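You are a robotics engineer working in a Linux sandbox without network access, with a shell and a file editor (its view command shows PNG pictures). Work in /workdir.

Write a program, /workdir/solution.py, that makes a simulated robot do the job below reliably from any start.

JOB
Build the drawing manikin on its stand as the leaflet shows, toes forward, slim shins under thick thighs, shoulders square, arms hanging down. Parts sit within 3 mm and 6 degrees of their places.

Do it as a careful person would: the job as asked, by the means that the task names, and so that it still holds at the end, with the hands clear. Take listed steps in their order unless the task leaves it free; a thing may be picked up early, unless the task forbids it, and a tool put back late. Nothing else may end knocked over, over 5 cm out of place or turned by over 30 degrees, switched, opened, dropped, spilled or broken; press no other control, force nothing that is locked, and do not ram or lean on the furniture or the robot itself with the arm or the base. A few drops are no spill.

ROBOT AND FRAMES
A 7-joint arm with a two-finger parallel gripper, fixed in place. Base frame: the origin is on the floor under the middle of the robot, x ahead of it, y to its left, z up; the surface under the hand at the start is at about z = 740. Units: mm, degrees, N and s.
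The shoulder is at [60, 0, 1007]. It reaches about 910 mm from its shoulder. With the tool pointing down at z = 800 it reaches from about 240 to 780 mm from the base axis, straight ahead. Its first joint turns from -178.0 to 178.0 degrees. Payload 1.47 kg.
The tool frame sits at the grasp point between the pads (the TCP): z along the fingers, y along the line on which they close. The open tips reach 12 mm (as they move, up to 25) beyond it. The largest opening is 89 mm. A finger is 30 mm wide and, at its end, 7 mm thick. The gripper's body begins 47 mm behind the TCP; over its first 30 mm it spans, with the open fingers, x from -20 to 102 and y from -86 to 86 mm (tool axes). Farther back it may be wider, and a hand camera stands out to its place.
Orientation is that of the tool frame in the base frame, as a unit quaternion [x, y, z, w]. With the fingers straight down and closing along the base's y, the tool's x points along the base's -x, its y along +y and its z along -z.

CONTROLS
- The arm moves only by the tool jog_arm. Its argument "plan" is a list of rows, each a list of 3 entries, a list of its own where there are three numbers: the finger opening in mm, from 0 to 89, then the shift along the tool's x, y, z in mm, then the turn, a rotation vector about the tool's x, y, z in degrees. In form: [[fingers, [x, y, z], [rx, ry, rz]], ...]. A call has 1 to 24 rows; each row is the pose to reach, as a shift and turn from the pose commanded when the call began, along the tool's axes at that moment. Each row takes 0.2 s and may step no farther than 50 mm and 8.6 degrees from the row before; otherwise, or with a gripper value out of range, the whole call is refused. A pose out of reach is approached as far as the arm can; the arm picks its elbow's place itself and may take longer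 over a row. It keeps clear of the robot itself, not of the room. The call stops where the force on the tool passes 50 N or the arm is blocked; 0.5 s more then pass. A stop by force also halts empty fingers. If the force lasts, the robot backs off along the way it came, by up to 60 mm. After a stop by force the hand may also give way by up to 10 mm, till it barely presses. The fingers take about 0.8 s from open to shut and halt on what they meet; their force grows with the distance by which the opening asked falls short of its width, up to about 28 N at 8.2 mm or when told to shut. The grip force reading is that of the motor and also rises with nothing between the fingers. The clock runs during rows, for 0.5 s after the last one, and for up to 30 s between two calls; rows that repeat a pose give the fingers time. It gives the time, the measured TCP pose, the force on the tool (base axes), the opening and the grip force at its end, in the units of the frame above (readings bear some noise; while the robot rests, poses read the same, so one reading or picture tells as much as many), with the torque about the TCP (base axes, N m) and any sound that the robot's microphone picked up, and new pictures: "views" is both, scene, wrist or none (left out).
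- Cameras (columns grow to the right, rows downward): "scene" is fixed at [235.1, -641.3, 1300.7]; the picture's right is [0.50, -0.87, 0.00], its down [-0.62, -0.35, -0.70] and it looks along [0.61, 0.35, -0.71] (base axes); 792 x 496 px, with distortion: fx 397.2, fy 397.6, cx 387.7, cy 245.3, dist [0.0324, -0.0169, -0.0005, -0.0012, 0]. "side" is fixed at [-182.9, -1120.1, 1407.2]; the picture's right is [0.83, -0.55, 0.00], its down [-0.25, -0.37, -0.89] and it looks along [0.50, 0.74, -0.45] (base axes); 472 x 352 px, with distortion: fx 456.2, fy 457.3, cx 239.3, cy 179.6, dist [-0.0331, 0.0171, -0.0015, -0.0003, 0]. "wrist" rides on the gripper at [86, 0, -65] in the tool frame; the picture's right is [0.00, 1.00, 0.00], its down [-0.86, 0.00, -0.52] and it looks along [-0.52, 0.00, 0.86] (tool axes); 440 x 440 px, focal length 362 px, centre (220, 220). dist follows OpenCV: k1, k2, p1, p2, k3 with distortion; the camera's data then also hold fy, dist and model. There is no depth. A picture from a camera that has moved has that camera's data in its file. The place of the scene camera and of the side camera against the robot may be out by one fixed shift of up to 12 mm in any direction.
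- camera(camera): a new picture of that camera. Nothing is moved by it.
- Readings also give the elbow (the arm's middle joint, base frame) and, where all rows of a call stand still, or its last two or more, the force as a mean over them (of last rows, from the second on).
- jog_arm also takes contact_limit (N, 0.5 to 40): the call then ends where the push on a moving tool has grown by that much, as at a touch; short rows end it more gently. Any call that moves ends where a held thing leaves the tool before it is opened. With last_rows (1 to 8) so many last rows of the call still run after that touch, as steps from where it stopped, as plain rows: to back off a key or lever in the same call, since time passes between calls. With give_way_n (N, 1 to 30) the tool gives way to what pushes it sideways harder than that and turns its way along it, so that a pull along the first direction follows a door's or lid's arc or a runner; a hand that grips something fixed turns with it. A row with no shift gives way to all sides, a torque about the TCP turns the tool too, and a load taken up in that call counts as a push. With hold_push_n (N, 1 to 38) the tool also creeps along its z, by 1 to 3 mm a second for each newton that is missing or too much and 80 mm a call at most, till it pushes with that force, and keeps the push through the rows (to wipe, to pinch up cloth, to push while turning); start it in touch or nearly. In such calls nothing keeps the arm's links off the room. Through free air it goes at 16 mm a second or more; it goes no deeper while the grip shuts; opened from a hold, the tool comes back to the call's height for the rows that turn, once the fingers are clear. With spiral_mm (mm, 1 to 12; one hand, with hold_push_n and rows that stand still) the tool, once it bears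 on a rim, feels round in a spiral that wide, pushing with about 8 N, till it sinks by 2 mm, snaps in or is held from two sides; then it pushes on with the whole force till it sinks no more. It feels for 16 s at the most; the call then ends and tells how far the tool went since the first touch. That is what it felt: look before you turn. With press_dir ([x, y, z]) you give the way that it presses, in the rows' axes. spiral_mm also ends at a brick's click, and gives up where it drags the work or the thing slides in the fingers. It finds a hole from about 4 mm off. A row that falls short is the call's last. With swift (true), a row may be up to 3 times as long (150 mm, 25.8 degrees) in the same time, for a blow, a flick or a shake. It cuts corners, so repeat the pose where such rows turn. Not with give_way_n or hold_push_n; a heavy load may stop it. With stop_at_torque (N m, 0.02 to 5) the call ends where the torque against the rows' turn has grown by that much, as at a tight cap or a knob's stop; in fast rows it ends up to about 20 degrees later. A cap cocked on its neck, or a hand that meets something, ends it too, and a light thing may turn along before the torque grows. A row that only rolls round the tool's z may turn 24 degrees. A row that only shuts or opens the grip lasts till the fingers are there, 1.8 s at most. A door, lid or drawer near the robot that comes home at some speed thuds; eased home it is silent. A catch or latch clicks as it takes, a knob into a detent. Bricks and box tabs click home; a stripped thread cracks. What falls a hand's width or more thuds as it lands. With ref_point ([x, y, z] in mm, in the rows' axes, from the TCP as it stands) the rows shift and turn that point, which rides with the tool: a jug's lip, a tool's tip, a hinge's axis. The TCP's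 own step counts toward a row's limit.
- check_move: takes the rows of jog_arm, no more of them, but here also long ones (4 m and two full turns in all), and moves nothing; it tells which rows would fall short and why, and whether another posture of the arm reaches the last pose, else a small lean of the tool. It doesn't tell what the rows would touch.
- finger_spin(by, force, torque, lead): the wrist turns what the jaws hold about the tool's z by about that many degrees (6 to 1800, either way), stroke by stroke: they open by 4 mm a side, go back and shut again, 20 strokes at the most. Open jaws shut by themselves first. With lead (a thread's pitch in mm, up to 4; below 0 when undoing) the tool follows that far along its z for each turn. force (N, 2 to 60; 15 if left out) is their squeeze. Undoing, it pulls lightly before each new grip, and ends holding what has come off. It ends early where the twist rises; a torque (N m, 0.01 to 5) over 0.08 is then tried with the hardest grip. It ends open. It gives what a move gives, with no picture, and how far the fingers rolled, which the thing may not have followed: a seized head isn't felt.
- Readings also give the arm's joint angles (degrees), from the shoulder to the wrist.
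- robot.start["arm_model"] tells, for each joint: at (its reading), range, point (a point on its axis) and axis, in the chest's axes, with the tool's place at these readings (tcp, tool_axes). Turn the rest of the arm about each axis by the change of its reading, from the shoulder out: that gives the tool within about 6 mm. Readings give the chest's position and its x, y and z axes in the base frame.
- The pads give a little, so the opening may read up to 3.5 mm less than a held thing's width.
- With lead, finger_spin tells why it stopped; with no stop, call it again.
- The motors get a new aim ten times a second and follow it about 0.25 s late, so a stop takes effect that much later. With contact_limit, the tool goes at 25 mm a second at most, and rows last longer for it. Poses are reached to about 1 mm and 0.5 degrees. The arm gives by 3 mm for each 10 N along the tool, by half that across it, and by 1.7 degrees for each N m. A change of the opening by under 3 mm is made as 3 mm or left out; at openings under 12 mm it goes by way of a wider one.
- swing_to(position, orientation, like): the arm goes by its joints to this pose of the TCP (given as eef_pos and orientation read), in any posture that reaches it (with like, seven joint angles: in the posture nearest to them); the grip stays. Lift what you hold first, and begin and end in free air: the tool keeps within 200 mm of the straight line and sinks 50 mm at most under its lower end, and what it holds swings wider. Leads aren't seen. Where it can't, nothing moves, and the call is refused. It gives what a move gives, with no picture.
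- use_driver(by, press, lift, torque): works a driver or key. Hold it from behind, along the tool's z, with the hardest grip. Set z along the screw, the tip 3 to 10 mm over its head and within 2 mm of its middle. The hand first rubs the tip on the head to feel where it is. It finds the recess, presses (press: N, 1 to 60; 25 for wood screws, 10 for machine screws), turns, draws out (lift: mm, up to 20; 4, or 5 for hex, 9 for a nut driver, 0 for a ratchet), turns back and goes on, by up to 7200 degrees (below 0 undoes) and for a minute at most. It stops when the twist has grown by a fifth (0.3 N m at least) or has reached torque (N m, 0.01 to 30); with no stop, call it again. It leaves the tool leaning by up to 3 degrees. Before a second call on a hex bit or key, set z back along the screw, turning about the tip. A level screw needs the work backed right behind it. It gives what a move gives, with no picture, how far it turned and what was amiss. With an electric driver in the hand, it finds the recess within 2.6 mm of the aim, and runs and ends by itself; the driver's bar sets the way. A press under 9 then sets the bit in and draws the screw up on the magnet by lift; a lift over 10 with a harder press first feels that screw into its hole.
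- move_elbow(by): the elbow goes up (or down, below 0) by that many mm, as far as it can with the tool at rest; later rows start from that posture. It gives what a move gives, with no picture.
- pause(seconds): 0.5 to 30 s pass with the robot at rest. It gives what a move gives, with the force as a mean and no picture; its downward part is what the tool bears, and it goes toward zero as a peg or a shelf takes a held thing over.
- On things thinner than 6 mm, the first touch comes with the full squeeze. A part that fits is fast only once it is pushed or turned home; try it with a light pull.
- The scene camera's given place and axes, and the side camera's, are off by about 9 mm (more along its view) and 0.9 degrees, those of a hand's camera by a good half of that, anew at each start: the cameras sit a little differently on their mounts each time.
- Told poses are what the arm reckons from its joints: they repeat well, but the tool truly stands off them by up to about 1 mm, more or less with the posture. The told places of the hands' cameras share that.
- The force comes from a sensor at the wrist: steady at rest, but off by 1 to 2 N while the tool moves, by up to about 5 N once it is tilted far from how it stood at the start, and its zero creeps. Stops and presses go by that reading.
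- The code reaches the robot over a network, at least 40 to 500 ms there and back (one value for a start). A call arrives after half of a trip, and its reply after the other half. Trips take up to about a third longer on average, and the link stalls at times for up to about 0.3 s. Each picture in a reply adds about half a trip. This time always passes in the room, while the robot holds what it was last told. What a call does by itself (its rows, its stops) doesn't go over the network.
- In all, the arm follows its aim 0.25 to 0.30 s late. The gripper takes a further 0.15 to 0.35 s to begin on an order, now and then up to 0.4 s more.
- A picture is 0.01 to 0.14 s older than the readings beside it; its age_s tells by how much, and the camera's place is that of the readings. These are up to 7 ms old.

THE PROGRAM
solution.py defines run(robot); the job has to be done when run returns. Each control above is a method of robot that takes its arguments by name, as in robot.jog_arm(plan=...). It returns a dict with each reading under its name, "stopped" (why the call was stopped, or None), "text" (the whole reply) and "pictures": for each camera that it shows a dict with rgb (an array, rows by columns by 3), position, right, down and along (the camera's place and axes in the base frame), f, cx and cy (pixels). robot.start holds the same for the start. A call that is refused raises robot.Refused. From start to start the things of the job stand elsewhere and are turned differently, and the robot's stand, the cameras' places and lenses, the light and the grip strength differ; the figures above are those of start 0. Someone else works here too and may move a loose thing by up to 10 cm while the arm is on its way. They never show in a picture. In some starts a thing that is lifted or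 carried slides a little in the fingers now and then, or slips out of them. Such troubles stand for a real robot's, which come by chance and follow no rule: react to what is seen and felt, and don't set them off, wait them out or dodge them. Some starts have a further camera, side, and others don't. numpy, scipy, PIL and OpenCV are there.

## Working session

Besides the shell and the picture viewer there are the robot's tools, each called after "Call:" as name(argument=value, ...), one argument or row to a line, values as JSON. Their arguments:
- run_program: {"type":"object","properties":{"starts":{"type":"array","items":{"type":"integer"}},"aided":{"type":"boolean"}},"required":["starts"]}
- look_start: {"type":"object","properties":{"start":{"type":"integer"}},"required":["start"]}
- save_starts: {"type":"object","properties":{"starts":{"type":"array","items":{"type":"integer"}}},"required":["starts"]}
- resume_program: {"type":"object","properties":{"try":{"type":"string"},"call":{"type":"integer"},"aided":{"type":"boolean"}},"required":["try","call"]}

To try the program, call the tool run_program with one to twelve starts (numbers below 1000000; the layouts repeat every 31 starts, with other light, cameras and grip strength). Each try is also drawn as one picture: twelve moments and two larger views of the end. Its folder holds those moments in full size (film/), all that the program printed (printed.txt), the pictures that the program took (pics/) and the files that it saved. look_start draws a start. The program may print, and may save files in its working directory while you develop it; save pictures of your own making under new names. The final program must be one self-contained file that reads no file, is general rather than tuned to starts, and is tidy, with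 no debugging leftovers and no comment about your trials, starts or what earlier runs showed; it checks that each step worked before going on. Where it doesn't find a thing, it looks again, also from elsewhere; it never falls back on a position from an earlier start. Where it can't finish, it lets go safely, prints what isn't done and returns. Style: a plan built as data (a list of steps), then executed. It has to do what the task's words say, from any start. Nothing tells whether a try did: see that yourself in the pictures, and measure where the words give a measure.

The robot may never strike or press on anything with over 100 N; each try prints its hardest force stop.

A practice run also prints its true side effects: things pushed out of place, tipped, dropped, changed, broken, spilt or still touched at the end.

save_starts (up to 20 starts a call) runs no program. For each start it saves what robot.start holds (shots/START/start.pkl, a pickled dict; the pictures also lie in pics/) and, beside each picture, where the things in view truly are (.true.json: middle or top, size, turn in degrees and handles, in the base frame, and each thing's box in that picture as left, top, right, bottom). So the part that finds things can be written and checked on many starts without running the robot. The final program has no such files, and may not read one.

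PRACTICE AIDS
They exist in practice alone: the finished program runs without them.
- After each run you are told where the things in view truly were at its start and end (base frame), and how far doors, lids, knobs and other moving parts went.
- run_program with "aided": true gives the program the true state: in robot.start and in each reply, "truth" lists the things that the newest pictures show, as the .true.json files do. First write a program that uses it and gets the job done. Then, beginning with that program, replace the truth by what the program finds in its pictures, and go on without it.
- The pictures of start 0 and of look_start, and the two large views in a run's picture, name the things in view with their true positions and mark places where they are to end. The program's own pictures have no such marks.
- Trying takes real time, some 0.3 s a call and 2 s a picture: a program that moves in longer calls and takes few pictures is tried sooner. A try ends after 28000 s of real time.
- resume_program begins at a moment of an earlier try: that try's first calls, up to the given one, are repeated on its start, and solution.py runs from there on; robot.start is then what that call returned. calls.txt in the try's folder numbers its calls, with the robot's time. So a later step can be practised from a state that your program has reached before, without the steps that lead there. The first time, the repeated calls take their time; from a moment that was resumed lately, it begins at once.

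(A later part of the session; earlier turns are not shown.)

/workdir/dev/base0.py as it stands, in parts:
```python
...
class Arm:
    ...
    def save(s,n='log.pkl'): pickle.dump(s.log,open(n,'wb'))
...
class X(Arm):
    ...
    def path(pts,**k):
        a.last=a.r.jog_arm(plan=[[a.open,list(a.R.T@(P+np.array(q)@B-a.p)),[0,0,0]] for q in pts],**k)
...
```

Call:
run_program(
  starts=[164,165,166,167,168,169,170,171,172,173,174,175],
)

```text
start 164: the program ran to its end; ended at 1479 s after 727 calls; force stops 0; side effects: none; picture: runs/057_start164/film.png
truly, at the start (base frame, mm): manikin stand middle [520.0, -141.0, 774.0], turned -17.0 degrees; manikin foot middle [500.0, -282.0, 757.0], turned -58.0 degrees; manikin shin middle [543.0, 237.0, 791.0], turned -23.0 degrees; manikin thigh middle [323.0, 158.0, 795.0], turned -25.0 degrees; manikin foot middle [501.0, -552.0, 755.0], turned -10.0 degrees; manikin shin middle [405.0, -427.0, 791.0], turned 16.0 degrees; manikin thigh middle [377.0, -45.0, 795.0], turned -17.0 degrees; manikin hips middle [471.0, 169.0, 783.0], turned 150.0 degrees; manikin waist ball middle [425.0, 38.0, 759.0], turned 99.0 degrees; manikin chest middle [571.0, -393.0, 787.0], turned -180.0 degrees; manikin head middle [423.0, -246.0, 775.0], turned -87.0 degrees; manikin arm middle [439.0, 284.0, 757.0], turned 89.0 degrees; manikin arm middle [421.0, -488.0, 757.0], turned -91.0 degrees; manikin work board middle [428.0, -102.0, 750.0], turned -91.0 degrees
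truly, at the end (base frame, mm): manikin stand middle [520.0, -140.0, 774.0], turned -32.0 degrees; manikin foot middle [531.0, -161.0, 777.0], turned -32.0 degrees; manikin shin middle [503.0, -130.0, 827.0], turned 104.0 degrees; manikin thigh middle [503.0, -129.0, 901.0], turned -96.0 degrees; manikin foot middle [497.0, -140.0, 777.0], turned -32.0 degrees; manikin shin middle [537.0, -151.0, 827.0], turned 11.0 degrees; manikin thigh middle [537.0, -151.0, 901.0], turned -97.0 degrees; manikin hips middle [520.0, -140.0, 967.0], turned 148.0 degrees; manikin waist ball middle [520.0, -140.0, 977.0], turned -151.0 degrees; manikin chest middle [520.0, -140.0, 1025.0], turned -31.0 degrees; manikin head middle [521.0, -140.0, 1075.0], turned 12.0 degrees; manikin arm middle [493.0, -124.0, 975.0], turned 148.0 degrees; manikin arm middle [548.0, -157.0, 975.0], turned -32.0 degrees; manikin work board middle [428.0, -102.0, 750.0], turned -91.0 degrees
left foot: the fingers missed the foot
left shin: the shin slipped in the fingers
left thigh: the thigh slipped in the fingers
The manikin is built.

start 165: the program ran to its end; ended at 1068 s after 665 calls; force stops 0; side effects: none; picture: runs/057_start165/film.png
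truly, at the start (base frame, mm): manikin stand middle [559.0, 272.0, 774.0], turned -175.0 degrees; manikin foot middle [486.0, 149.0, 757.0], turned 57.0 degrees; manikin shin middle [348.0, 177.0, 791.0], turned -138.0 degrees; manikin thigh middle [286.0, 499.0, 795.0], turned -140.0 degrees; manikin foot middle [714.0, 145.0, 757.0], turned 98.0 degrees; manikin shin middle [758.0, -33.0, 782.0], turned 149.0 degrees; manikin thigh middle [763.0, 193.0, 795.0], turned -22.0 degrees; manikin hips middle [289.0, 590.0, 783.0], turned -24.0 degrees; manikin waist ball middle [344.0, 382.0, 759.0], turned -164.0 degrees; manikin chest middle [396.0, 148.0, 787.0], turned -136.0 degrees; manikin head middle [644.0, -63.0, 775.0], turned -58.0 degrees; manikin arm middle [170.0, 571.0, 757.0], turned 135.0 degrees; manikin arm middle [716.0, 24.0, 757.0], turned -45.0 degrees; manikin work board middle [442.0, 296.0, 750.0], turned -45.0 degrees
truly, at the end (base frame, mm): manikin stand middle [560.0, 273.0, 774.0], turned 175.0 degrees; manikin foot middle [579.0, 259.0, 777.0], turned -4.0 degrees; manikin shin middle [580.0, 271.0, 827.0], turned 71.0 degrees; manikin thigh middle [580.0, 272.0, 901.0], turned 80.0 degrees; manikin foot middle [539.0, 263.0, 777.0], turned -4.0 degrees; manikin shin middle [540.0, 275.0, 827.0], turned -165.0 degrees; manikin thigh middle [540.0, 275.0, 901.0], turned -60.0 degrees; manikin hips middle [560.0, 273.0, 967.0], turned 175.0 degrees; manikin waist ball middle [560.0, 273.0, 977.0], turned -101.0 degrees; manikin chest middle [560.0, 273.0, 1025.0], turned -5.0 degrees; manikin head middle [560.0, 274.0, 1075.0], turned -102.0 degrees; manikin arm middle [528.0, 277.0, 975.0], turned 174.0 degrees; manikin arm middle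 [592.0, 270.0, 975.0], turned -5.0 degrees; manikin work board middle [442.0, 296.0, 750.0], turned -45.0 degrees
waist ball: the waist ball slipped in the fingers
head: the head slipped in the fingers
The manikin is built.

start 166: the program ran to its end; ended at 976 s after 551 calls; force stops 0; side effects: none; picture: runs/057_start166/film.png
truly, at the start (base frame, mm): manikin stand middle [255.0, 273.0, 774.0], turned -122.0 degrees; manikin foot middle [495.0, 189.0, 757.0], turned 22.0 degrees; manikin shin middle [414.0, 221.0, 791.0], turned 6.0 degrees; manikin thigh middle [374.0, 457.0, 795.0], turned 59.0 degrees; manikin foot middle [460.0, 411.0, 757.0], turned 62.0 degrees; manikin shin middle [735.0, 106.0, 791.0], turned 179.0 degrees; manikin thigh middle [520.0, 8.0, 795.0], turned 122.0 degrees; manikin hips middle [303.0, 595.0, 783.0], turned 149.0 degrees; manikin waist ball middle [345.0, 332.0, 759.0], turned 113.0 degrees; manikin chest middle [577.0, 126.0, 787.0], turned 104.0 degrees; manikin head middle [690.0, 203.0, 775.0], turned -176.0 degrees; manikin arm middle [123.0, 562.0, 757.0], turned 135.0 degrees; manikin arm middle [674.0, 20.0, 757.0], turned -45.0 degrees; manikin work board middle [398.0, 290.0, 750.0], turned -45.0 degrees; manikin leaflet middle [664.0, 492.0, 873.0], turned -51.0 degrees
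truly, at the end (base frame, mm): manikin stand middle [255.0, 274.0, 774.0], turned -122.0 degrees; manikin foot middle [234.0, 263.0, 777.0], turned -121.0 degrees; manikin shin middle [245.0, 257.0, 827.0], turned -73.0 degrees; manikin thigh middle [245.0, 257.0, 901.0], turned -42.0 degrees; manikin foot middle [255.0, 297.0, 777.0], turned -121.0 degrees; manikin shin middle [266.0, 291.0, 827.0], turned 167.0 degrees; manikin thigh middle [266.0, 291.0, 901.0], turned 153.0 degrees; manikin hips middle [255.0, 274.0, 967.0], turned -121.0 degrees; manikin waist ball middle [255.0, 274.0, 977.0], turned 6.0 degrees; manikin chest middle [255.0, 274.0, 1025.0], turned 59.0 degrees; manikin head middle [255.0, 274.0, 1075.0], turned 16.0 degrees; manikin arm middle [238.0, 247.0, 975.0], turned -121.0 degrees; manikin arm middle [271.0, 301.0, 975.0], turned 59.0 degrees; manikin work board middle [398.0, 290.0, 750.0], turned -45.0 degrees; manikin leaflet middle [664.0, 492.0, 873.0], turned -51.0 degrees
left foot: the fingers missed the foot
The manikin is built.

start 167: the program ran to its end; ended at 1299 s after 640 calls; force stops 0; side effects: none; picture: runs/057_start167/film.png
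truly, at the start (base frame, mm): manikin stand middle [408.0, 475.0, 774.0], turned -10.0 degrees; manikin foot middle [490.0, 249.0, 757.0], turned -27.0 degrees; manikin shin middle [148.0, 577.0, 791.0], turned 55.0 degrees; manikin thigh middle [344.0, 578.0, 795.0], turned 94.0 degrees; manikin foot middle [265.0, 388.0, 757.0], turned 101.0 degrees; manikin shin middle [483.0, 139.0, 791.0], turned 7.0 degrees; manikin thigh middle [533.0, 373.0, 795.0], turned -120.0 degrees; manikin hips middle [257.0, 624.0, 783.0], turned -108.0 degrees; manikin waist ball middle [87.0, 524.0, 759.0], turned 100.0 degrees; manikin chest middle [349.0, 213.0, 787.0], turned -105.0 degrees; manikin head middle [473.0, 67.0, 775.0], turned -133.0 degrees; manikin arm middle [118.0, 663.0, 757.0], turned 133.0 degrees; manikin arm middle [644.0, 96.0, 757.0], turned -47.0 degrees; manikin work board middle [380.0, 378.0, 750.0], turned -47.0 degrees
truly, at the end (base frame, mm): manikin stand middle [409.0, 476.0, 774.0], turned 14.0 degrees; manikin foot middle [432.0, 469.0, 777.0], turned 15.0 degrees; manikin shin middle [390.0, 471.0, 827.0], turned -138.0 degrees; manikin thigh middle [390.0, 471.0, 901.0], turned -60.0 degrees; manikin foot middle [393.0, 459.0, 777.0], turned 15.0 degrees; manikin shin middle [429.0, 481.0, 827.0], turned -75.0 degrees; manikin thigh middle [429.0, 481.0, 901.0], turned -132.0 degrees; manikin hips middle [409.0, 476.0, 967.0], turned -167.0 degrees; manikin waist ball middle [410.0, 476.0, 977.0], turned 83.0 degrees; manikin chest middle [410.0, 476.0, 1025.0], turned 15.0 degrees; manikin head middle [410.0, 476.0, 1075.0], turned 173.0 degrees; manikin arm middle [378.0, 469.0, 975.0], turned -166.0 degrees; manikin arm middle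 [441.0, 484.0, 975.0], turned 15.0 degrees; manikin work board middle [380.0, 378.0, 750.0], turned -47.0 degrees; manikin leaflet middle [602.0, 620.0, 873.0], turned -47.0 degrees
waist ball: the fingers missed the waist ball
The manikin is built.

start 168: the program ran to its end; ended at 1011 s after 629 calls; force stops 0; side effects: none; picture: runs/057_start168/film.png
truly, at the start (base frame, mm): manikin stand middle [528.0, 444.0, 774.0], turned -45.0 degrees; manikin foot middle [300.0, 612.0, 757.0], turned -152.0 degrees; manikin shin middle [417.0, 356.0, 791.0], turned 6.0 degrees; manikin thigh middle [517.0, 315.0, 795.0], turned 158.0 degrees; manikin foot middle [413.0, 519.0, 757.0], turned -145.0 degrees; manikin shin middle [595.0, 511.0, 791.0], turned 90.0 degrees; manikin thigh middle [575.0, 352.0, 795.0], turned 169.0 degrees; manikin hips middle [233.0, 512.0, 783.0], turned -5.0 degrees; manikin waist ball middle [271.0, 416.0, 759.0], turned 173.0 degrees; manikin chest middle [643.0, 398.0, 787.0], turned -62.0 degrees; manikin head middle [520.0, 179.0, 775.0], turned 166.0 degrees; manikin arm middle [226.0, 689.0, 757.0], turned 135.0 degrees; manikin arm middle [769.0, 138.0, 757.0], turned -45.0 degrees; manikin work board middle [496.0, 412.0, 750.0], turned -45.0 degrees
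truly, at the end (base frame, mm): manikin stand middle [527.0, 444.0, 774.0], turned -90.0 degrees; manikin foot middle [516.0, 424.0, 777.0], turned -90.0 degrees; manikin shin middle [528.0, 424.0, 827.0], turned 80.0 degrees; manikin thigh middle [528.0, 424.0, 901.0], turned -130.0 degrees; manikin foot middle [516.0, 465.0, 777.0], turned -91.0 degrees; manikin shin middle [527.0, 464.0, 827.0], turned 155.0 degrees; manikin thigh middle [527.0, 464.0, 901.0], turned -37.0 degrees; manikin hips middle [527.0, 444.0, 967.0], turned -89.0 degrees; manikin waist ball middle [528.0, 443.0, 977.0], turned -129.0 degrees; manikin chest middle [527.0, 444.0, 1025.0], turned -89.0 degrees; manikin head middle [527.0, 444.0, 1075.0], turned 154.0 degrees; manikin arm middle [527.0, 476.0, 975.0], turned 89.0 degrees; manikin arm middle [528.0, 411.0, 975.0], turned -89.0 degrees; manikin work board middle [496.0, 412.0, 750.0], turned -45.0 degrees; manikin leaflet middle [758.0, 611.0, 873.0], turned -53.0 degrees
The manikin is built.

start 169: the program ran to its end; ended at 787 s after 515 calls; force stops 0; side effects: none; picture: runs/057_start169/film.png
truly, at the start (base frame, mm): manikin stand middle [312.0, 233.0, 774.0], turned -28.0 degrees; manikin foot middle [534.0, 245.0, 757.0], turned -83.0 degrees; manikin shin middle [362.0, 508.0, 791.0], turned 113.0 degrees; manikin thigh middle [211.0, 391.0, 795.0], turned 165.0 degrees; manikin foot middle [662.0, 109.0, 757.0], turned -74.0 degrees; manikin shin middle [613.0, 238.0, 791.0], turned -100.0 degrees; manikin thigh middle [497.0, 402.0, 795.0], turned -158.0 degrees; manikin hips middle [82.0, 406.0, 783.0], turned 74.0 degrees; manikin waist ball middle [290.0, 572.0, 759.0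], turned 156.0 degrees; manikin chest middle [465.0, 17.0, 787.0], turned 23.0 degrees; manikin head middle [573.0, 54.0, 775.0], turned 59.0 degrees; manikin arm middle [155.0, 551.0, 757.0], turned 134.0 degrees; manikin arm middle [688.0, -9.0, 757.0], turned -46.0 degrees; manikin work board middle [420.0, 270.0, 750.0], turned -46.0 degrees; manikin leaflet middle [602.0, 516.0, 873.0], turned -49.0 degrees
truly, at the end (base frame, mm): manikin stand middle [312.0, 233.0, 774.0], turned 32.0 degrees; manikin foot middle [335.0, 233.0, 777.0], turned 32.0 degrees; manikin shin middle [295.0, 223.0, 827.0], turned -59.0 degrees; manikin thigh middle [295.0, 223.0, 901.0], turned 36.0 degrees; manikin foot middle [301.0, 212.0, 777.0], turned 31.0 degrees; manikin shin middle [329.0, 244.0, 827.0], turned 51.0 degrees; manikin thigh middle [329.0, 243.0, 901.0], turned 65.0 degrees; manikin hips middle [312.0, 233.0, 967.0], turned 31.0 degrees; manikin waist ball middle [312.0, 234.0, 977.0], turned 72.0 degrees; manikin chest middle [312.0, 233.0, 1025.0], turned 32.0 degrees; manikin head middle [312.0, 233.0, 1075.0], turned -39.0 degrees; manikin arm middle [286.0, 215.0, 975.0], turned -150.0 degrees; manikin arm middle [339.0, 250.0, 975.0], turned 31.0 degrees; manikin work board middle [420.0, 270.0, 750.0], turned -46.0 degrees
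The manikin is built.

start 170: the program ran to its end; ended at 1198 s after 673 calls; force stops 0; side effects: none; picture: runs/057_start170/film.png
truly, at the start (base frame, mm): manikin stand middle [463.0, 426.0, 774.0], turned -44.0 degrees; manikin foot middle [331.0, 427.0, 757.0], turned -109.0 degrees; manikin shin middle [268.0, 728.0, 791.0], turned -76.0 degrees; manikin thigh middle [417.0, 549.0, 795.0], turned -148.0 degrees; manikin foot middle [356.0, 346.0, 757.0], turned 40.0 degrees; manikin shin middle [440.0, 288.0, 791.0], turned 4.0 degrees; manikin thigh middle [659.0, 344.0, 795.0], turned -156.0 degrees; manikin hips middle [174.0, 430.0, 783.0], turned 60.0 degrees; manikin waist ball middle [339.0, 563.0, 759.0], turned -174.0 degrees; manikin chest middle [457.0, 158.0, 787.0], turned -60.0 degrees; manikin head middle [509.0, 332.0, 775.0], turned -57.0 degrees; manikin arm middle [156.0, 665.0, 757.0], turned 136.0 degrees; manikin arm middle [709.0, 125.0, 757.0], turned -44.0 degrees
truly, at the end (base frame, mm): manikin stand middle [515.0, 450.0, 774.0], turned -89.0 degrees; manikin foot middle [503.0, 470.0, 777.0], turned -88.0 degrees; manikin shin middle [515.0, 470.0, 827.0], turned -36.0 degrees; manikin thigh middle [516.0, 430.0, 901.0], turned 87.0 degrees; manikin foot middle [504.0, 430.0, 777.0], turned -89.0 degrees; manikin shin middle [516.0, 430.0, 827.0], turned -116.0 degrees; manikin thigh middle [515.0, 470.0, 901.0], turned -136.0 degrees; manikin hips middle [516.0, 450.0, 967.0], turned -89.0 degrees; manikin waist ball middle [516.0, 450.0, 977.0], turned 152.0 degrees; manikin chest middle [516.0, 450.0, 1025.0], turned -91.0 degrees; manikin head middle [516.0, 450.0, 1075.0], turned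 -118.0 degrees; manikin arm middle [515.0, 482.0, 975.0], turned 89.0 degrees; manikin arm middle [516.0, 418.0, 975.0], turned -89.0 degrees; manikin leaflet middle [674.0, 581.0, 873.0], turned -42.0 degrees; manikin work board middle [431.0, 394.0, 750.0], turned -44.0 degrees
stand: the fingers missed the stand
The manikin is built.

start 171: the program ran to its end; ended at 938 s after 520 calls; force stops 0; side effects: none; picture: runs/057_start171/film.png
truly, at the start (base frame, mm): manikin stand middle [393.0, 361.0, 774.0], turned 125.0 degrees; manikin foot middle [219.0, 385.0, 757.0], turned -51.0 degrees; manikin shin middle [172.0, 445.0, 791.0], turned -12.0 degrees; manikin thigh middle [486.0, 497.0, 795.0], turned 148.0 degrees; manikin foot middle [339.0, 264.0, 757.0], turned -7.0 degrees; manikin shin middle [817.0, 164.0, 791.0], turned 90.0 degrees; manikin thigh middle [542.0, 353.0, 795.0], turned 154.0 degrees; manikin hips middle [344.0, 557.0, 783.0], turned -15.0 degrees; manikin waist ball middle [116.0, 499.0, 759.0], turned 95.0 degrees; manikin chest middle [698.0, 148.0, 787.0], turned -4.0 degrees; manikin head middle [594.0, 32.0, 775.0], turned 148.0 degrees; manikin arm middle [197.0, 604.0, 757.0], turned 135.0 degrees; manikin arm middle [741.0, 54.0, 757.0], turned -45.0 degrees; manikin work board middle [468.0, 328.0, 750.0], turned -45.0 degrees
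truly, at the end (base frame, mm): manikin stand middle [392.0, 361.0, 774.0], turned 66.0 degrees; manikin foot middle [390.0, 384.0, 777.0], turned -114.0 degrees; manikin shin middle [384.0, 343.0, 827.0], turned -113.0 degrees; manikin thigh middle [400.0, 379.0, 901.0], turned -54.0 degrees; manikin foot middle [373.0, 348.0, 777.0], turned -113.0 degrees; manikin shin middle [400.0, 379.0, 827.0], turned -57.0 degrees; manikin thigh middle [384.0, 343.0, 901.0], turned -151.0 degrees; manikin hips middle [392.0, 361.0, 967.0], turned 65.0 degrees; manikin waist ball middle [392.0, 361.0, 977.0], turned -66.0 degrees; manikin chest middle [392.0, 361.0, 1025.0], turned 66.0 degrees; manikin head middle [392.0, 361.0, 1075.0], turned -170.0 degrees; manikin arm middle [406.0, 390.0, 975.0], turned 65.0 degrees; manikin arm middle [379.0, 332.0, 975.0], turned -114.0 degrees; manikin work board middle [468.0, 328.0, 750.0], turned -45.0 degrees
The manikin is built.

start 172: the program ran to its end; ended at 1290 s after 676 calls; force stops 0; side effects: none; picture: runs/057_start172/film.png
truly, at the start (base frame, mm): manikin stand middle [457.0, 311.0, 774.0], turned 49.0 degrees; manikin foot middle [284.0, 297.0, 757.0], turned -145.0 degrees; manikin shin middle [297.0, 224.0, 791.0], turned 139.0 degrees; manikin thigh middle [341.0, 273.0, 795.0], turned 131.0 degrees; manikin foot middle [477.0, 40.0, 757.0], turned -152.0 degrees; manikin shin middle [539.0, 370.0, 791.0], turned 8.0 degrees; manikin thigh middle [332.0, 475.0, 795.0], turned 38.0 degrees; manikin hips middle [59.0, 426.0, 783.0], turned -106.0 degrees; manikin waist ball middle [259.0, 385.0, 759.0], turned -151.0 degrees; manikin chest middle [655.0, 189.0, 787.0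], turned -132.0 degrees; manikin head middle [556.0, 130.0, 775.0], turned -74.0 degrees; manikin arm middle [76.0, 622.0, 757.0], turned 135.0 degrees; manikin arm middle [618.0, 71.0, 757.0], turned -45.0 degrees; manikin work board middle [346.0, 345.0, 750.0], turned -45.0 degrees
truly, at the end (base frame, mm): manikin stand middle [456.0, 311.0, 774.0], turned 58.0 degrees; manikin foot middle [456.0, 334.0, 777.0], turned -122.0 degrees; manikin shin middle [445.0, 294.0, 827.0], turned -61.0 degrees; manikin thigh middle [467.0, 328.0, 901.0], turned -5.0 degrees; manikin foot middle [435.0, 300.0, 777.0], turned -121.0 degrees; manikin shin middle [467.0, 328.0, 827.0], turned -111.0 degrees; manikin thigh middle [446.0, 294.0, 901.0], turned -154.0 degrees; manikin hips middle [456.0, 310.0, 967.0], turned -122.0 degrees; manikin waist ball middle [456.0, 310.0, 977.0], turned 124.0 degrees; manikin chest middle [456.0, 310.0, 1025.0], turned 57.0 degrees; manikin head middle [456.0, 311.0, 1075.0], turned -137.0 degrees; manikin arm middle [473.0, 337.0, 975.0], turned 58.0 degrees; manikin arm middle [438.0, 284.0, 975.0], turned -122.0 degrees
hips: the hips slipped in the fingers
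head: the head slipped in the fingers
The manikin is built.

start 173: the program ran to its end; ended at 858 s after 511 calls; force stops 0; side effects: none; picture: runs/057_start173/film.png
truly, at the start (base frame, mm): manikin stand middle [309.0, 257.0, 774.0], turned -128.0 degrees; manikin foot middle [267.0, 437.0, 757.0], turned 32.0 degrees; manikin shin middle [325.0, 575.0, 791.0], turned 18.0 degrees; manikin thigh middle [374.0, 341.0, 795.0], turned -69.0 degrees; manikin foot middle [561.0, 325.0, 757.0], turned 47.0 degrees; manikin shin middle [569.0, 113.0, 791.0], turned 22.0 degrees; manikin thigh middle [674.0, 31.0, 795.0], turned 79.0 degrees; manikin hips middle [274.0, 600.0, 783.0], turned -136.0 degrees; manikin waist ball middle [117.0, 406.0, 759.0], turned 149.0 degrees; manikin chest middle [538.0, 213.0, 787.0], turned -155.0 degrees; manikin head middle [335.0, 132.0, 775.0], turned -140.0 degrees; manikin arm middle [157.0, 521.0, 757.0], turned 137.0 degrees; manikin arm middle [719.0, -11.0, 757.0], turned -43.0 degrees; manikin work board middle [437.0, 254.0, 750.0], turned -43.0 degrees
truly, at the end (base frame, mm): manikin stand middle [309.0, 256.0, 774.0], turned -128.0 degrees; manikin foot middle [312.0, 279.0, 777.0], turned -128.0 degrees; manikin shin middle [322.0, 272.0, 827.0], turned -98.0 degrees; manikin thigh middle [322.0, 272.0, 901.0], turned -69.0 degrees; manikin foot middle [288.0, 248.0, 777.0], turned -128.0 degrees; manikin shin middle [297.0, 241.0, 827.0], turned -172.0 degrees; manikin thigh middle [297.0, 241.0, 901.0], turned -110.0 degrees; manikin hips middle [309.0, 256.0, 967.0], turned -128.0 degrees; manikin waist ball middle [309.0, 257.0, 977.0], turned 50.0 degrees; manikin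 chest middle [309.0, 256.0, 1025.0], turned -128.0 degrees; manikin head middle [310.0, 256.0, 1075.0], turned -91.0 degrees; manikin arm middle [289.0, 232.0, 975.0], turned -128.0 degrees; manikin arm middle [329.0, 282.0, 975.0], turned 53.0 degrees; manikin work board middle [437.0, 254.0, 750.0], turned -43.0 degrees; manikin leaflet middle [639.0, 508.0, 873.0], turned -46.0 degrees
The manikin is built.

start 174: the program ran to its end; ended at 1459 s after 887 calls; force stops 0; side effects: none; picture: runs/057_start174/film.png
truly, at the start (base frame, mm): manikin stand middle [426.0, 229.0, 774.0], turned 60.0 degrees; manikin foot middle [142.0, 467.0, 757.0], turned -115.0 degrees; manikin shin middle [631.0, 310.0, 791.0], turned -82.0 degrees; manikin thigh middle [473.0, 333.0, 795.0], turned -121.0 degrees; manikin foot middle [674.0, -32.0, 757.0], turned 123.0 degrees; manikin shin middle [568.0, 92.0, 791.0], turned 11.0 degrees; manikin thigh middle [550.0, 270.0, 795.0], turned -95.0 degrees; manikin hips middle [232.0, 330.0, 783.0], turned -160.0 degrees; manikin waist ball middle [377.0, 535.0, 759.0], turned -111.0 degrees; manikin chest middle [706.0, 228.0, 787.0], turned 162.0 degrees; manikin head middle [672.0, 63.0, 775.0], turned 157.0 degrees; manikin arm middle [227.0, 535.0, 757.0], turned 135.0 degrees; manikin arm middle [775.0, -10.0, 757.0], turned -45.0 degrees; manikin work board middle [500.0, 261.0, 750.0], turned -45.0 degrees; manikin leaflet middle [673.0, 530.0, 873.0], turned -54.0 degrees
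truly, at the end (base frame, mm): manikin stand middle [425.0, 229.0, 774.0], turned 35.0 degrees; manikin foot middle [402.0, 227.0, 777.0], turned -145.0 degrees; manikin shin middle [409.0, 217.0, 827.0], turned 148.0 degrees; manikin thigh middle [409.0, 217.0, 901.0], turned -152.0 degrees; manikin foot middle [435.0, 250.0, 777.0], turned -146.0 degrees; manikin shin middle [442.0, 240.0, 827.0], turned 71.0 degrees; manikin thigh middle [442.0, 240.0, 901.0], turned -170.0 degrees; manikin hips middle [425.0, 229.0, 967.0], turned -145.0 degrees; manikin waist ball middle [425.0, 229.0, 977.0], turned 172.0 degrees; manikin chest middle [426.0, 228.0, 1025.0], turned 34.0 degrees; manikin head middle [426.0, 228.0, 1075.0], turned -70.0 degrees; manikin arm middle [399.0, 210.0, 975.0], turned -146.0 degrees; manikin arm middle [451.0, 247.0, 975.0], turned 36.0 degrees; manikin work board middle [500.0, 261.0, 750.0], turned -45.0 degrees
left foot: the foot slipped in the fingers
left foot: the foot sits badly in the fingers
right foot: the foot slipped in the fingers
right foot: the fingers missed the foot
left thigh: the thigh slipped in the fingers
The manikin is built.

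start 175: the program ran to its end; ended at 1065 s after 639 calls; force stops 0; side effects: none; picture: runs/057_start175/film.png
truly, at the start (base frame, mm): manikin stand middle [351.0, 386.0, 774.0], turned 147.0 degrees; manikin foot middle [614.0, 400.0, 757.0], turned -140.0 degrees; manikin shin middle [531.0, 360.0, 791.0], turned 69.0 degrees; manikin thigh middle [372.0, 553.0, 795.0], turned 150.0 degrees; manikin foot middle [456.0, 325.0, 757.0], turned 71.0 degrees; manikin shin middle [777.0, 327.0, 791.0], turned 168.0 degrees; manikin thigh middle [551.0, 203.0, 795.0], turned 75.0 degrees; manikin hips middle [258.0, 470.0, 783.0], turned -25.0 degrees; manikin waist ball middle [443.0, 541.0, 759.0], turned 171.0 degrees; manikin chest middle [622.0, 265.0, 787.0], turned -103.0 degrees; manikin head middle [656.0, 443.0, 775.0], turned -67.0 degrees; manikin arm middle [194.0, 724.0, 757.0], turned 134.0 degrees; manikin arm middle [729.0, 166.0, 757.0], turned -46.0 degrees
truly, at the end (base frame, mm): manikin stand middle [353.0, 386.0, 774.0], turned 67.0 degrees; manikin foot middle [350.0, 409.0, 777.0], turned -113.0 degrees; manikin shin middle [345.0, 368.0, 827.0], turned -147.0 degrees; manikin thigh middle [345.0, 368.0, 901.0], turned -142.0 degrees; manikin foot middle [334.0, 372.0, 777.0], turned -112.0 degrees; manikin shin middle [361.0, 405.0, 827.0], turned 15.0 degrees; manikin thigh middle [361.0, 405.0, 901.0], turned -99.0 degrees; manikin hips middle [353.0, 386.0, 967.0], turned -113.0 degrees; manikin waist ball middle [353.0, 386.0, 977.0], turned -72.0 degrees; manikin chest middle [353.0, 386.0, 1025.0], turned 67.0 degrees; manikin head middle [353.0, 386.0, 1075.0], turned 15.0 degrees; manikin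 arm middle [366.0, 415.0, 975.0], turned 67.0 degrees; manikin arm middle [341.0, 356.0, 975.0], turned -113.0 degrees; manikin work board middle [460.0, 444.0, 750.0], turned -46.0 degrees
head: something new lies by the head
right arm: the arm sits badly in the fingers
The manikin is built.
```

```bash
cd /workdir/dev; cat tmp/ends.py; head -2 tmp/e048.txt; cat > tmp/e057.txt <<'E'
164:520 -140 774 -32;531 -161 777 -32;497 -140 777 -32;503 -130 827 104;537 -151 827 11;503 -129 901 -96;537 -151 901 -97;520 -140 967 148;520 -140 977 -151;520 -140 1025 -31;521 -140 1075 12;493 -124 975 148;548 -157 975 -32
165:560 273 774 175;579 259 777 -4;539 263 777 -4;580 271 827 71;540 275 827 -165;580 272 901 80;540 275 901 -60;560 273 967 175;560 273 977 -101;560 273 1025 -5;560 274 1075 -102;528 277 975 174;592 270 975 -5
166:255 274 774 -122;234 263 777 -121;255 297 777 -121;245 257 827 -73;266 291 827 167;245 257 901 -42;266 291 901 153;255 274 967 -121;255 274 977 6;255 274 1025 59;255 274 1075 16;238 247 975 -121;271 301 975 59
167:409 476 774 14;432 469 777 15;393 459 777 15;390 471 827 -138;429 481 827 -75;390 471 901 -60;429 481 901 -132;409 476 967 -167;410 476 977 83;410 476 1025 15;410 476 1075 173;378 469 975 -166;441 484 975 15
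168:527 444 774 -90;516 424 777 -90;516 465 777 -91;528 424 827 80;527 464 827 155;528 424 901 -130;527 464 901 -37;527 444 967 -89;528 443 977 -129;527 444 1025 -89;527 444 1075 154;527 476 975 89;528 411 975 -89
169:312 233 774 32;335 233 777 32;301 212 777 31;295 223 827 -59;329 244 827 51;295 223 901 36;329 243 901 65;312 233 967 31;312 234 977 72;312 233 1025 32;312 233 1075 -39;286 215 975 -150;339 250 975 31
170:515 450 774 -89;503 470 777 -88;504 430 777 -89;515 470 827 -36;516 430 827 -116;516 430 901 87;515 470 901 -136;516 450 967 -89;516 450 977 152;516 450 1025 -91;516 450 1075 -118;515 482 975 89;516 418 975 -89
171:392 361 774 66;390 384 777 -114;373 348 777 -113;384 343 827 -113;400 379 827 -57;400 379 901 -54;384 343 901 -151;392 361 967 65;392 361 977 -66;392 361 1025 66;392 361 1075 -170;406 390 975 65;379 332 975 -114
172:456 311 774 58;456 334 777 -122;435 300 777 -121;445 294 827 -61;467 328 827 -111;467 328 901 -5;446 294 901 -154;456 310 967 -122;456 310 977 124;456 310 1025 57;456 311 1075 -137;473 337 975 58;438 284 975 -122
173:309 256 774 -128;312 279 777 -128;288 248 777 -128;322 272 827 -98;297 241 827 -172;322 272 901 -69;297 241 901 -110;309 256 967 -128;309 257 977 50;309 256 1025 -128;310 256 1075 -91;289 232 975 -128;329 282 975 53
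174:425 229 774 35;402 227 777 -145;435 250 777 -146;409 217 827 148;442 240 827 71;409 217 901 -152;442 240 901 -170;425 229 967 -145;425 229 977 172;426 228 1025 34;426 228 1075 -70;399 210 975 -146;451 247 975 36
175:353 386 774 67;350 409 777 -113;334 372 777 -112;345 368 827 -147;361 405 827 15;345 368 901 -142;361 405 901 -99;353 386 967 -113;353 386 977 -72;353 386 1025 67;353 386 1075 15;366 415 975 67;341 356 975 -113
E
python tmp/ends.py tmp/e057.txt; md5sum ../solution.py; cd ../runs; python - <<'E'
from PIL import Image
import numpy as np
ims=[]
for s in range(164,176):
    im=Image.open(f'/workdir/runs/057_start{s}/film.png').convert('RGB'); ims.append(np.array(im.crop((960,400,1280,600)).resize((480,300))))
Image.fromarray(np.vstack([np.hstack(ims[i:i+3]) for i in range(0,12,3)])).save('/tmp/ends.png')
E
ls 057_start170 057_start170/film | head -40
```

```text
import numpy as np,sys
# per start: stand, foot, foot, shin, shin, thigh, thigh, hips, ball, chest, head, arm, arm  (x y z yaw)
names='foot foot shin shin thigh thigh hips ball chest head arm arm'.split()
want=dict(foot=(20,-11.6,777),shin=(20,0,827),thigh=(20,0,901),hips=(0,0,967),ball=(0,0,977),chest=(0,0,1025),head=(0,0,1075),arm=(32,0,975))
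for line in open(sys.argv[1]):
    k,r=line.split(':'); P=np.array([p.split() for p in r.split(';')],float); s,P=P[0],P[1:]
    yaw=s[3]+180*(abs((P[0,3]-s[3]+180)%360-180)>90); a=np.radians(yaw); R=np.array([[np.cos(a),np.sin(a)],[-np.sin(a),np.cos(a)]])
    d=[];t=[]
    for n,p in zip(names,P):
        u=R@(p[:2]-s[:2]); d.append(np.linalg.norm(np.r_[abs(u[0]),u[1],p[2]]-want[n]))
        if n=='foot': t.append(abs((p[3]-yaw+180)%360-180))
        if n in('hips','chest','arm'): t.append(abs((p[3]-yaw+90)%180-90))
    print(k,'worst %.1f mm (%s)'%(max(d),names[np.argmax(d)]),'worst turn %d'%max(t))
130:391 431 774 81;377 413 777 -100;383 452 777 -98;394 451 827 0;388 412 827 0;394 451 901 0;388 412 901 0;391 431 967 -99;391 431 977 0;391 431 1025 -99;391 431 1075 0;396 463 975 81;386 399 975 -99
131:362 266 774 -146;385 267 777 34;351 245 777 33;345 255 827 0;378 277 827 0;378 277 901 0;345 255 901 0;362 266 967 -146;362 267 977 0;362 267 1025 34;362 267 1075 0;335 250 975 -146;388 285 975 34
164 worst 1.0 mm (head) worst turn 1
165 worst 1.2 mm (arm) worst turn 1
166 worst 1.0 mm (arm) worst turn 1
167 worst 1.1 mm (foot) worst turn 1
168 worst 1.4 mm (ball) worst turn 1
169 worst 1.5 mm (arm) worst turn 2
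170 worst 1.0 mm (hips) worst turn 2
171 worst 1.0 mm (arm) worst turn 1
172 worst 1.1 mm (arm) worst turn 1
173 worst 1.3 mm (arm) worst turn 1
174 worst 1.4 mm (chest) worst turn 1
175 worst 0.7 mm (arm) worst turn 1
4b29d61a26f57b2d23c20ea5d53b0ff6  ../solution.py
057_start170:
calls.txt
film
film.png
pics
printed.txt
solution.py

057_start170/film:
00_0s.png
01_40s.png
02_67s.png
03_139s.png
04_223s.png
05_310s.png
06_383s.png
07_530s.png
08_729s.png
09_946s.png
10_1050s.png
11_1198s.png
```

View /tmp/ends.png

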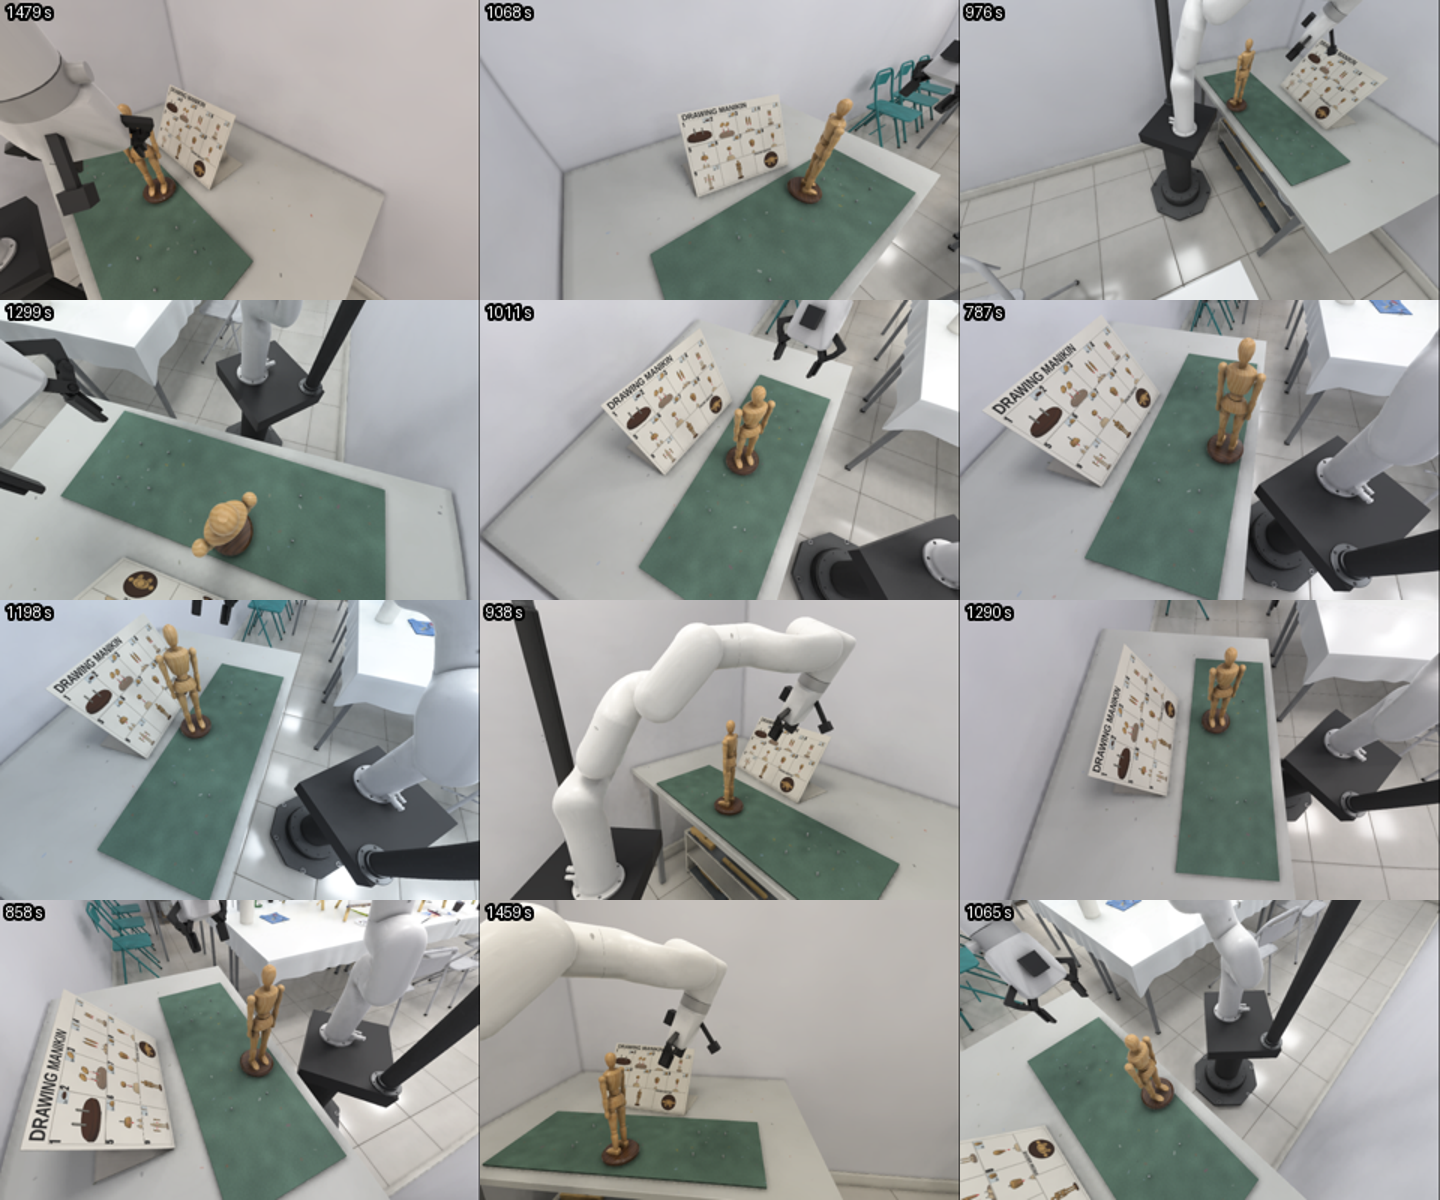

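```bash
cd /workdir/runs/057_start170; cat printed.txt; sed -n 55,100p calls.txt | tr '\n' ';'; echo; ls pics | sed -n 15,32p; python - <<'E'
from PIL import Image, ImageDraw
import numpy as np,glob,os
f=sorted(glob.glob('pics/*wrist.png'))[17:25]
ims=[]
for p in f:
    im=Image.open(p).convert('RGB').resize((330,330)); ImageDraw.Draw(im).text((4,4),os.path.basename(p),fill=(255,0,0)); ims.append(np.array(im))
g=[np.array(Image.open(p).convert('RGB').resize((440,275))) for p in sorted(glob.glob('film/*.png'))[1:4]]
Image.fromarray(np.vstack([np.hstack(ims[:4]),np.hstack(ims[4:]),np.hstack(g)])).save('/tmp/a.png')
E
```

```text
stand: the fingers missed the stand
The manikin is built.
55 111.5 s jog_arm;56 116.0 s jog_arm;57 117.6 s jog_arm;58 121.0 s swing_to;59 122.2 s pause;60 122.4 s camera;61 124.7 s swing_to;62 125.9 s pause;63 126.2 s camera;64 127.7 s swing_to;65 128.9 s pause;66 129.1 s camera;67 130.7 s swing_to;68 131.9 s pause;69 132.2 s camera;70 133.8 s swing_to;71 135.0 s pause;72 135.2 s camera;73 138.9 s swing_to;74 141.6 s swing_to;75 142.8 s pause;76 143.1 s camera;77 144.7 s swing_to;78 145.9 s pause;79 146.2 s camera;80 148.5 s swing_to;81 149.7 s pause;82 150.0 s camera;83 151.6 s swing_to;84 152.8 s pause;85 153.0 s camera;86 154.5 s swing_to;87 155.8 s pause;88 156.0 s camera;89 160.9 s swing_to;90 162.1 s pause;91 162.3 s camera;92 165.1 s swing_to;93 166.3 s pause;94 166.5 s camera;95 170.4 s swing_to;96 174.1 s swing_to;97 175.3 s pause;98 175.5 s camera;99 178.3 s swing_to;100 179.5 s pause;
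021_wrist.json
021_wrist.png
026_wrist.json
026_wrist.png
030_wrist.json
030_wrist.png
033_wrist.json
033_wrist.png
037_wrist.json
037_wrist.png
040_wrist.json
040_wrist.png
044_wrist.json
044_wrist.png
048_wrist.json
048_wrist.png
053_wrist.json
053_wrist.png
```

View /tmp/a.png

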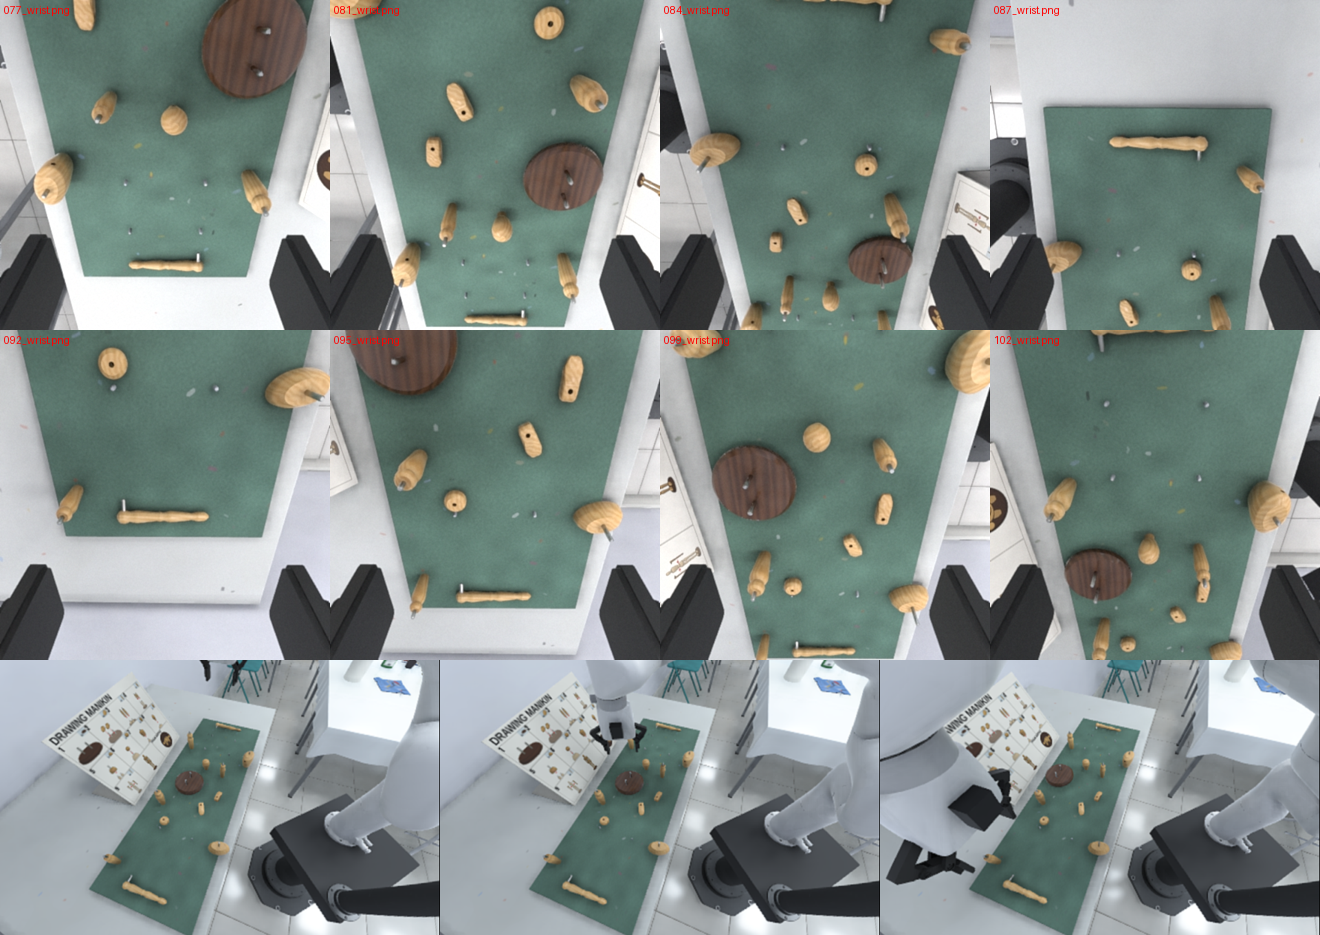

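View /workdir/runs/057_start174/film.png

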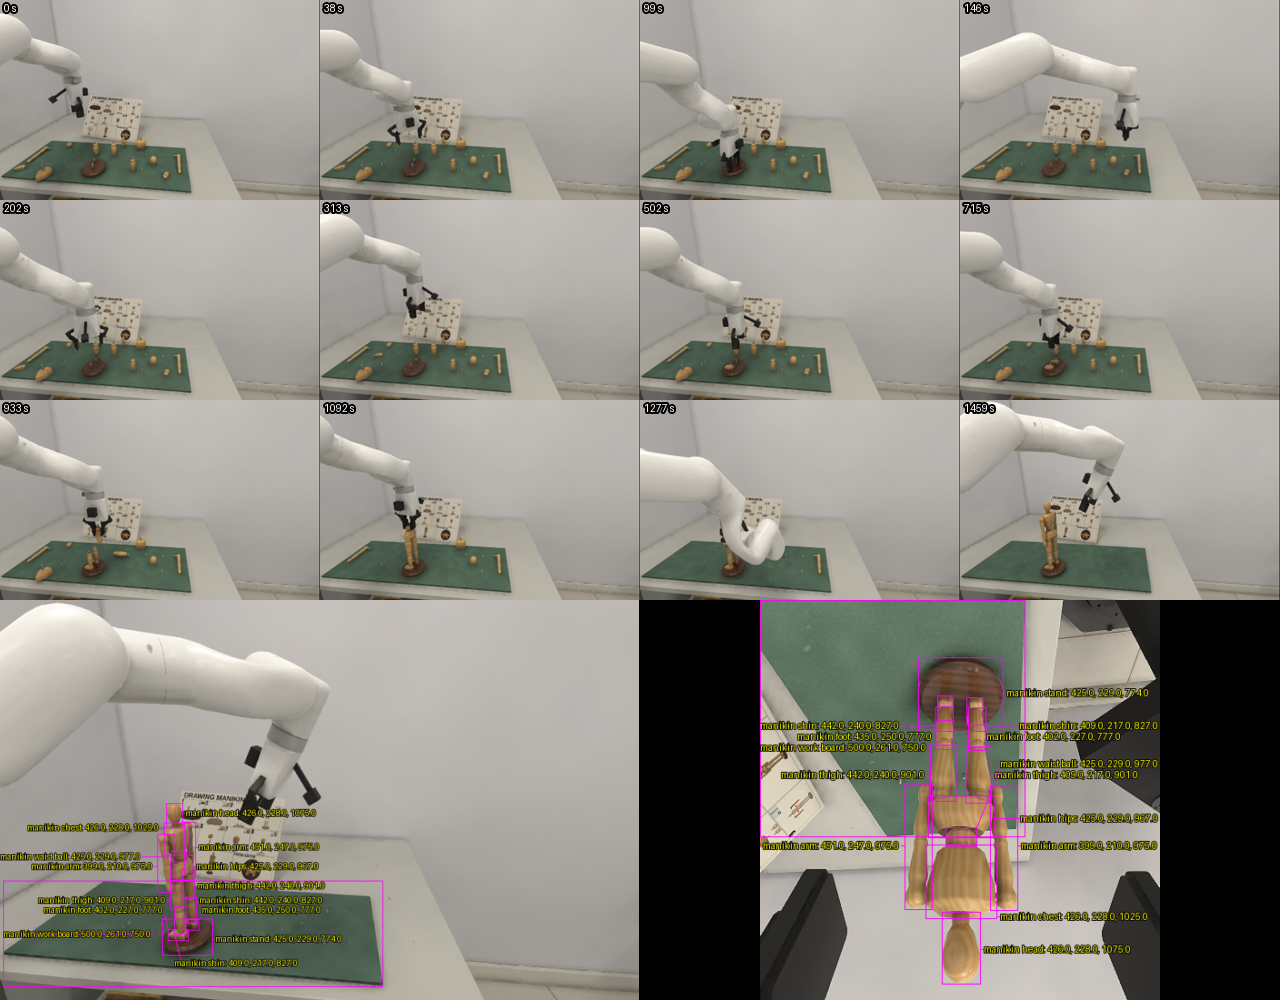

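```bash
cd /workdir/runs/057_start170; sed -n 46,60p calls.txt | tr '\n' ';'; python - <<'E'
from PIL import Image, ImageDraw
import numpy as np,glob,os,json
f=[p for p in sorted(glob.glob('pics/*wrist.png')) if 44<=int(os.path.basename(p)[:3])<=64]
ims=[]
for p in f:
    im=Image.open(p).convert('RGB').resize((330,330)); ImageDraw.Draw(im).text((4,4),os.path.basename(p),fill=(255,0,0)); ims.append(np.array(im))
Image.fromarray(np.hstack(ims)).save('/tmp/a.png')
E
cd /workdir; cmp solution.py dev/final_057.py && cmp solution.py runs/057_start170/solution.py && echo same
```

```text
46 67.2 s pause;47 67.4 s camera;48 99.3 s jog_arm;49 101.5 s swing_to;50 102.7 s pause;51 102.9 s camera;52 104.1 s jog_arm;53 108.1 s jog_arm;54 109.9 s jog_arm;55 111.5 s jog_arm;56 116.0 s jog_arm;57 117.6 s jog_arm;58 121.0 s swing_to;59 122.2 s pause;60 122.4 s camera;same
```

View /tmp/a.png

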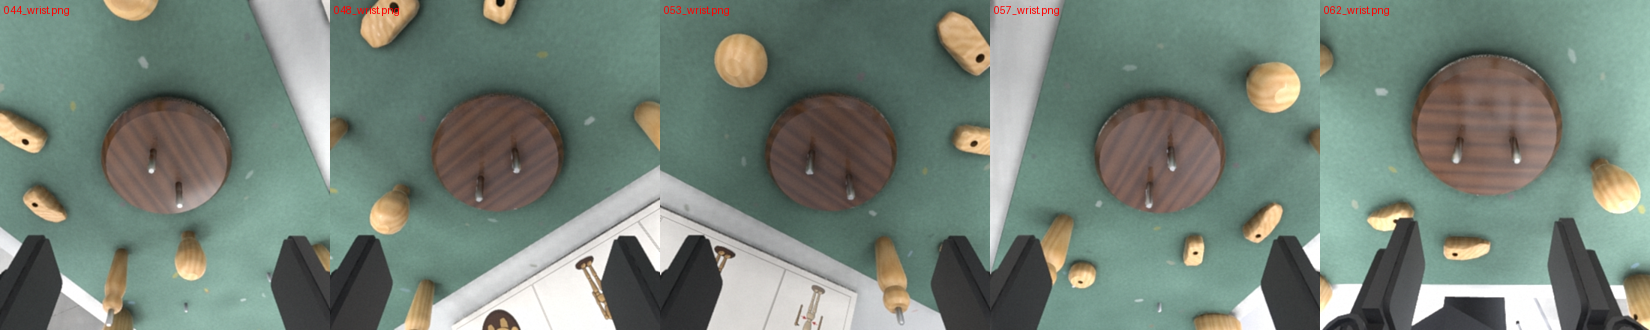

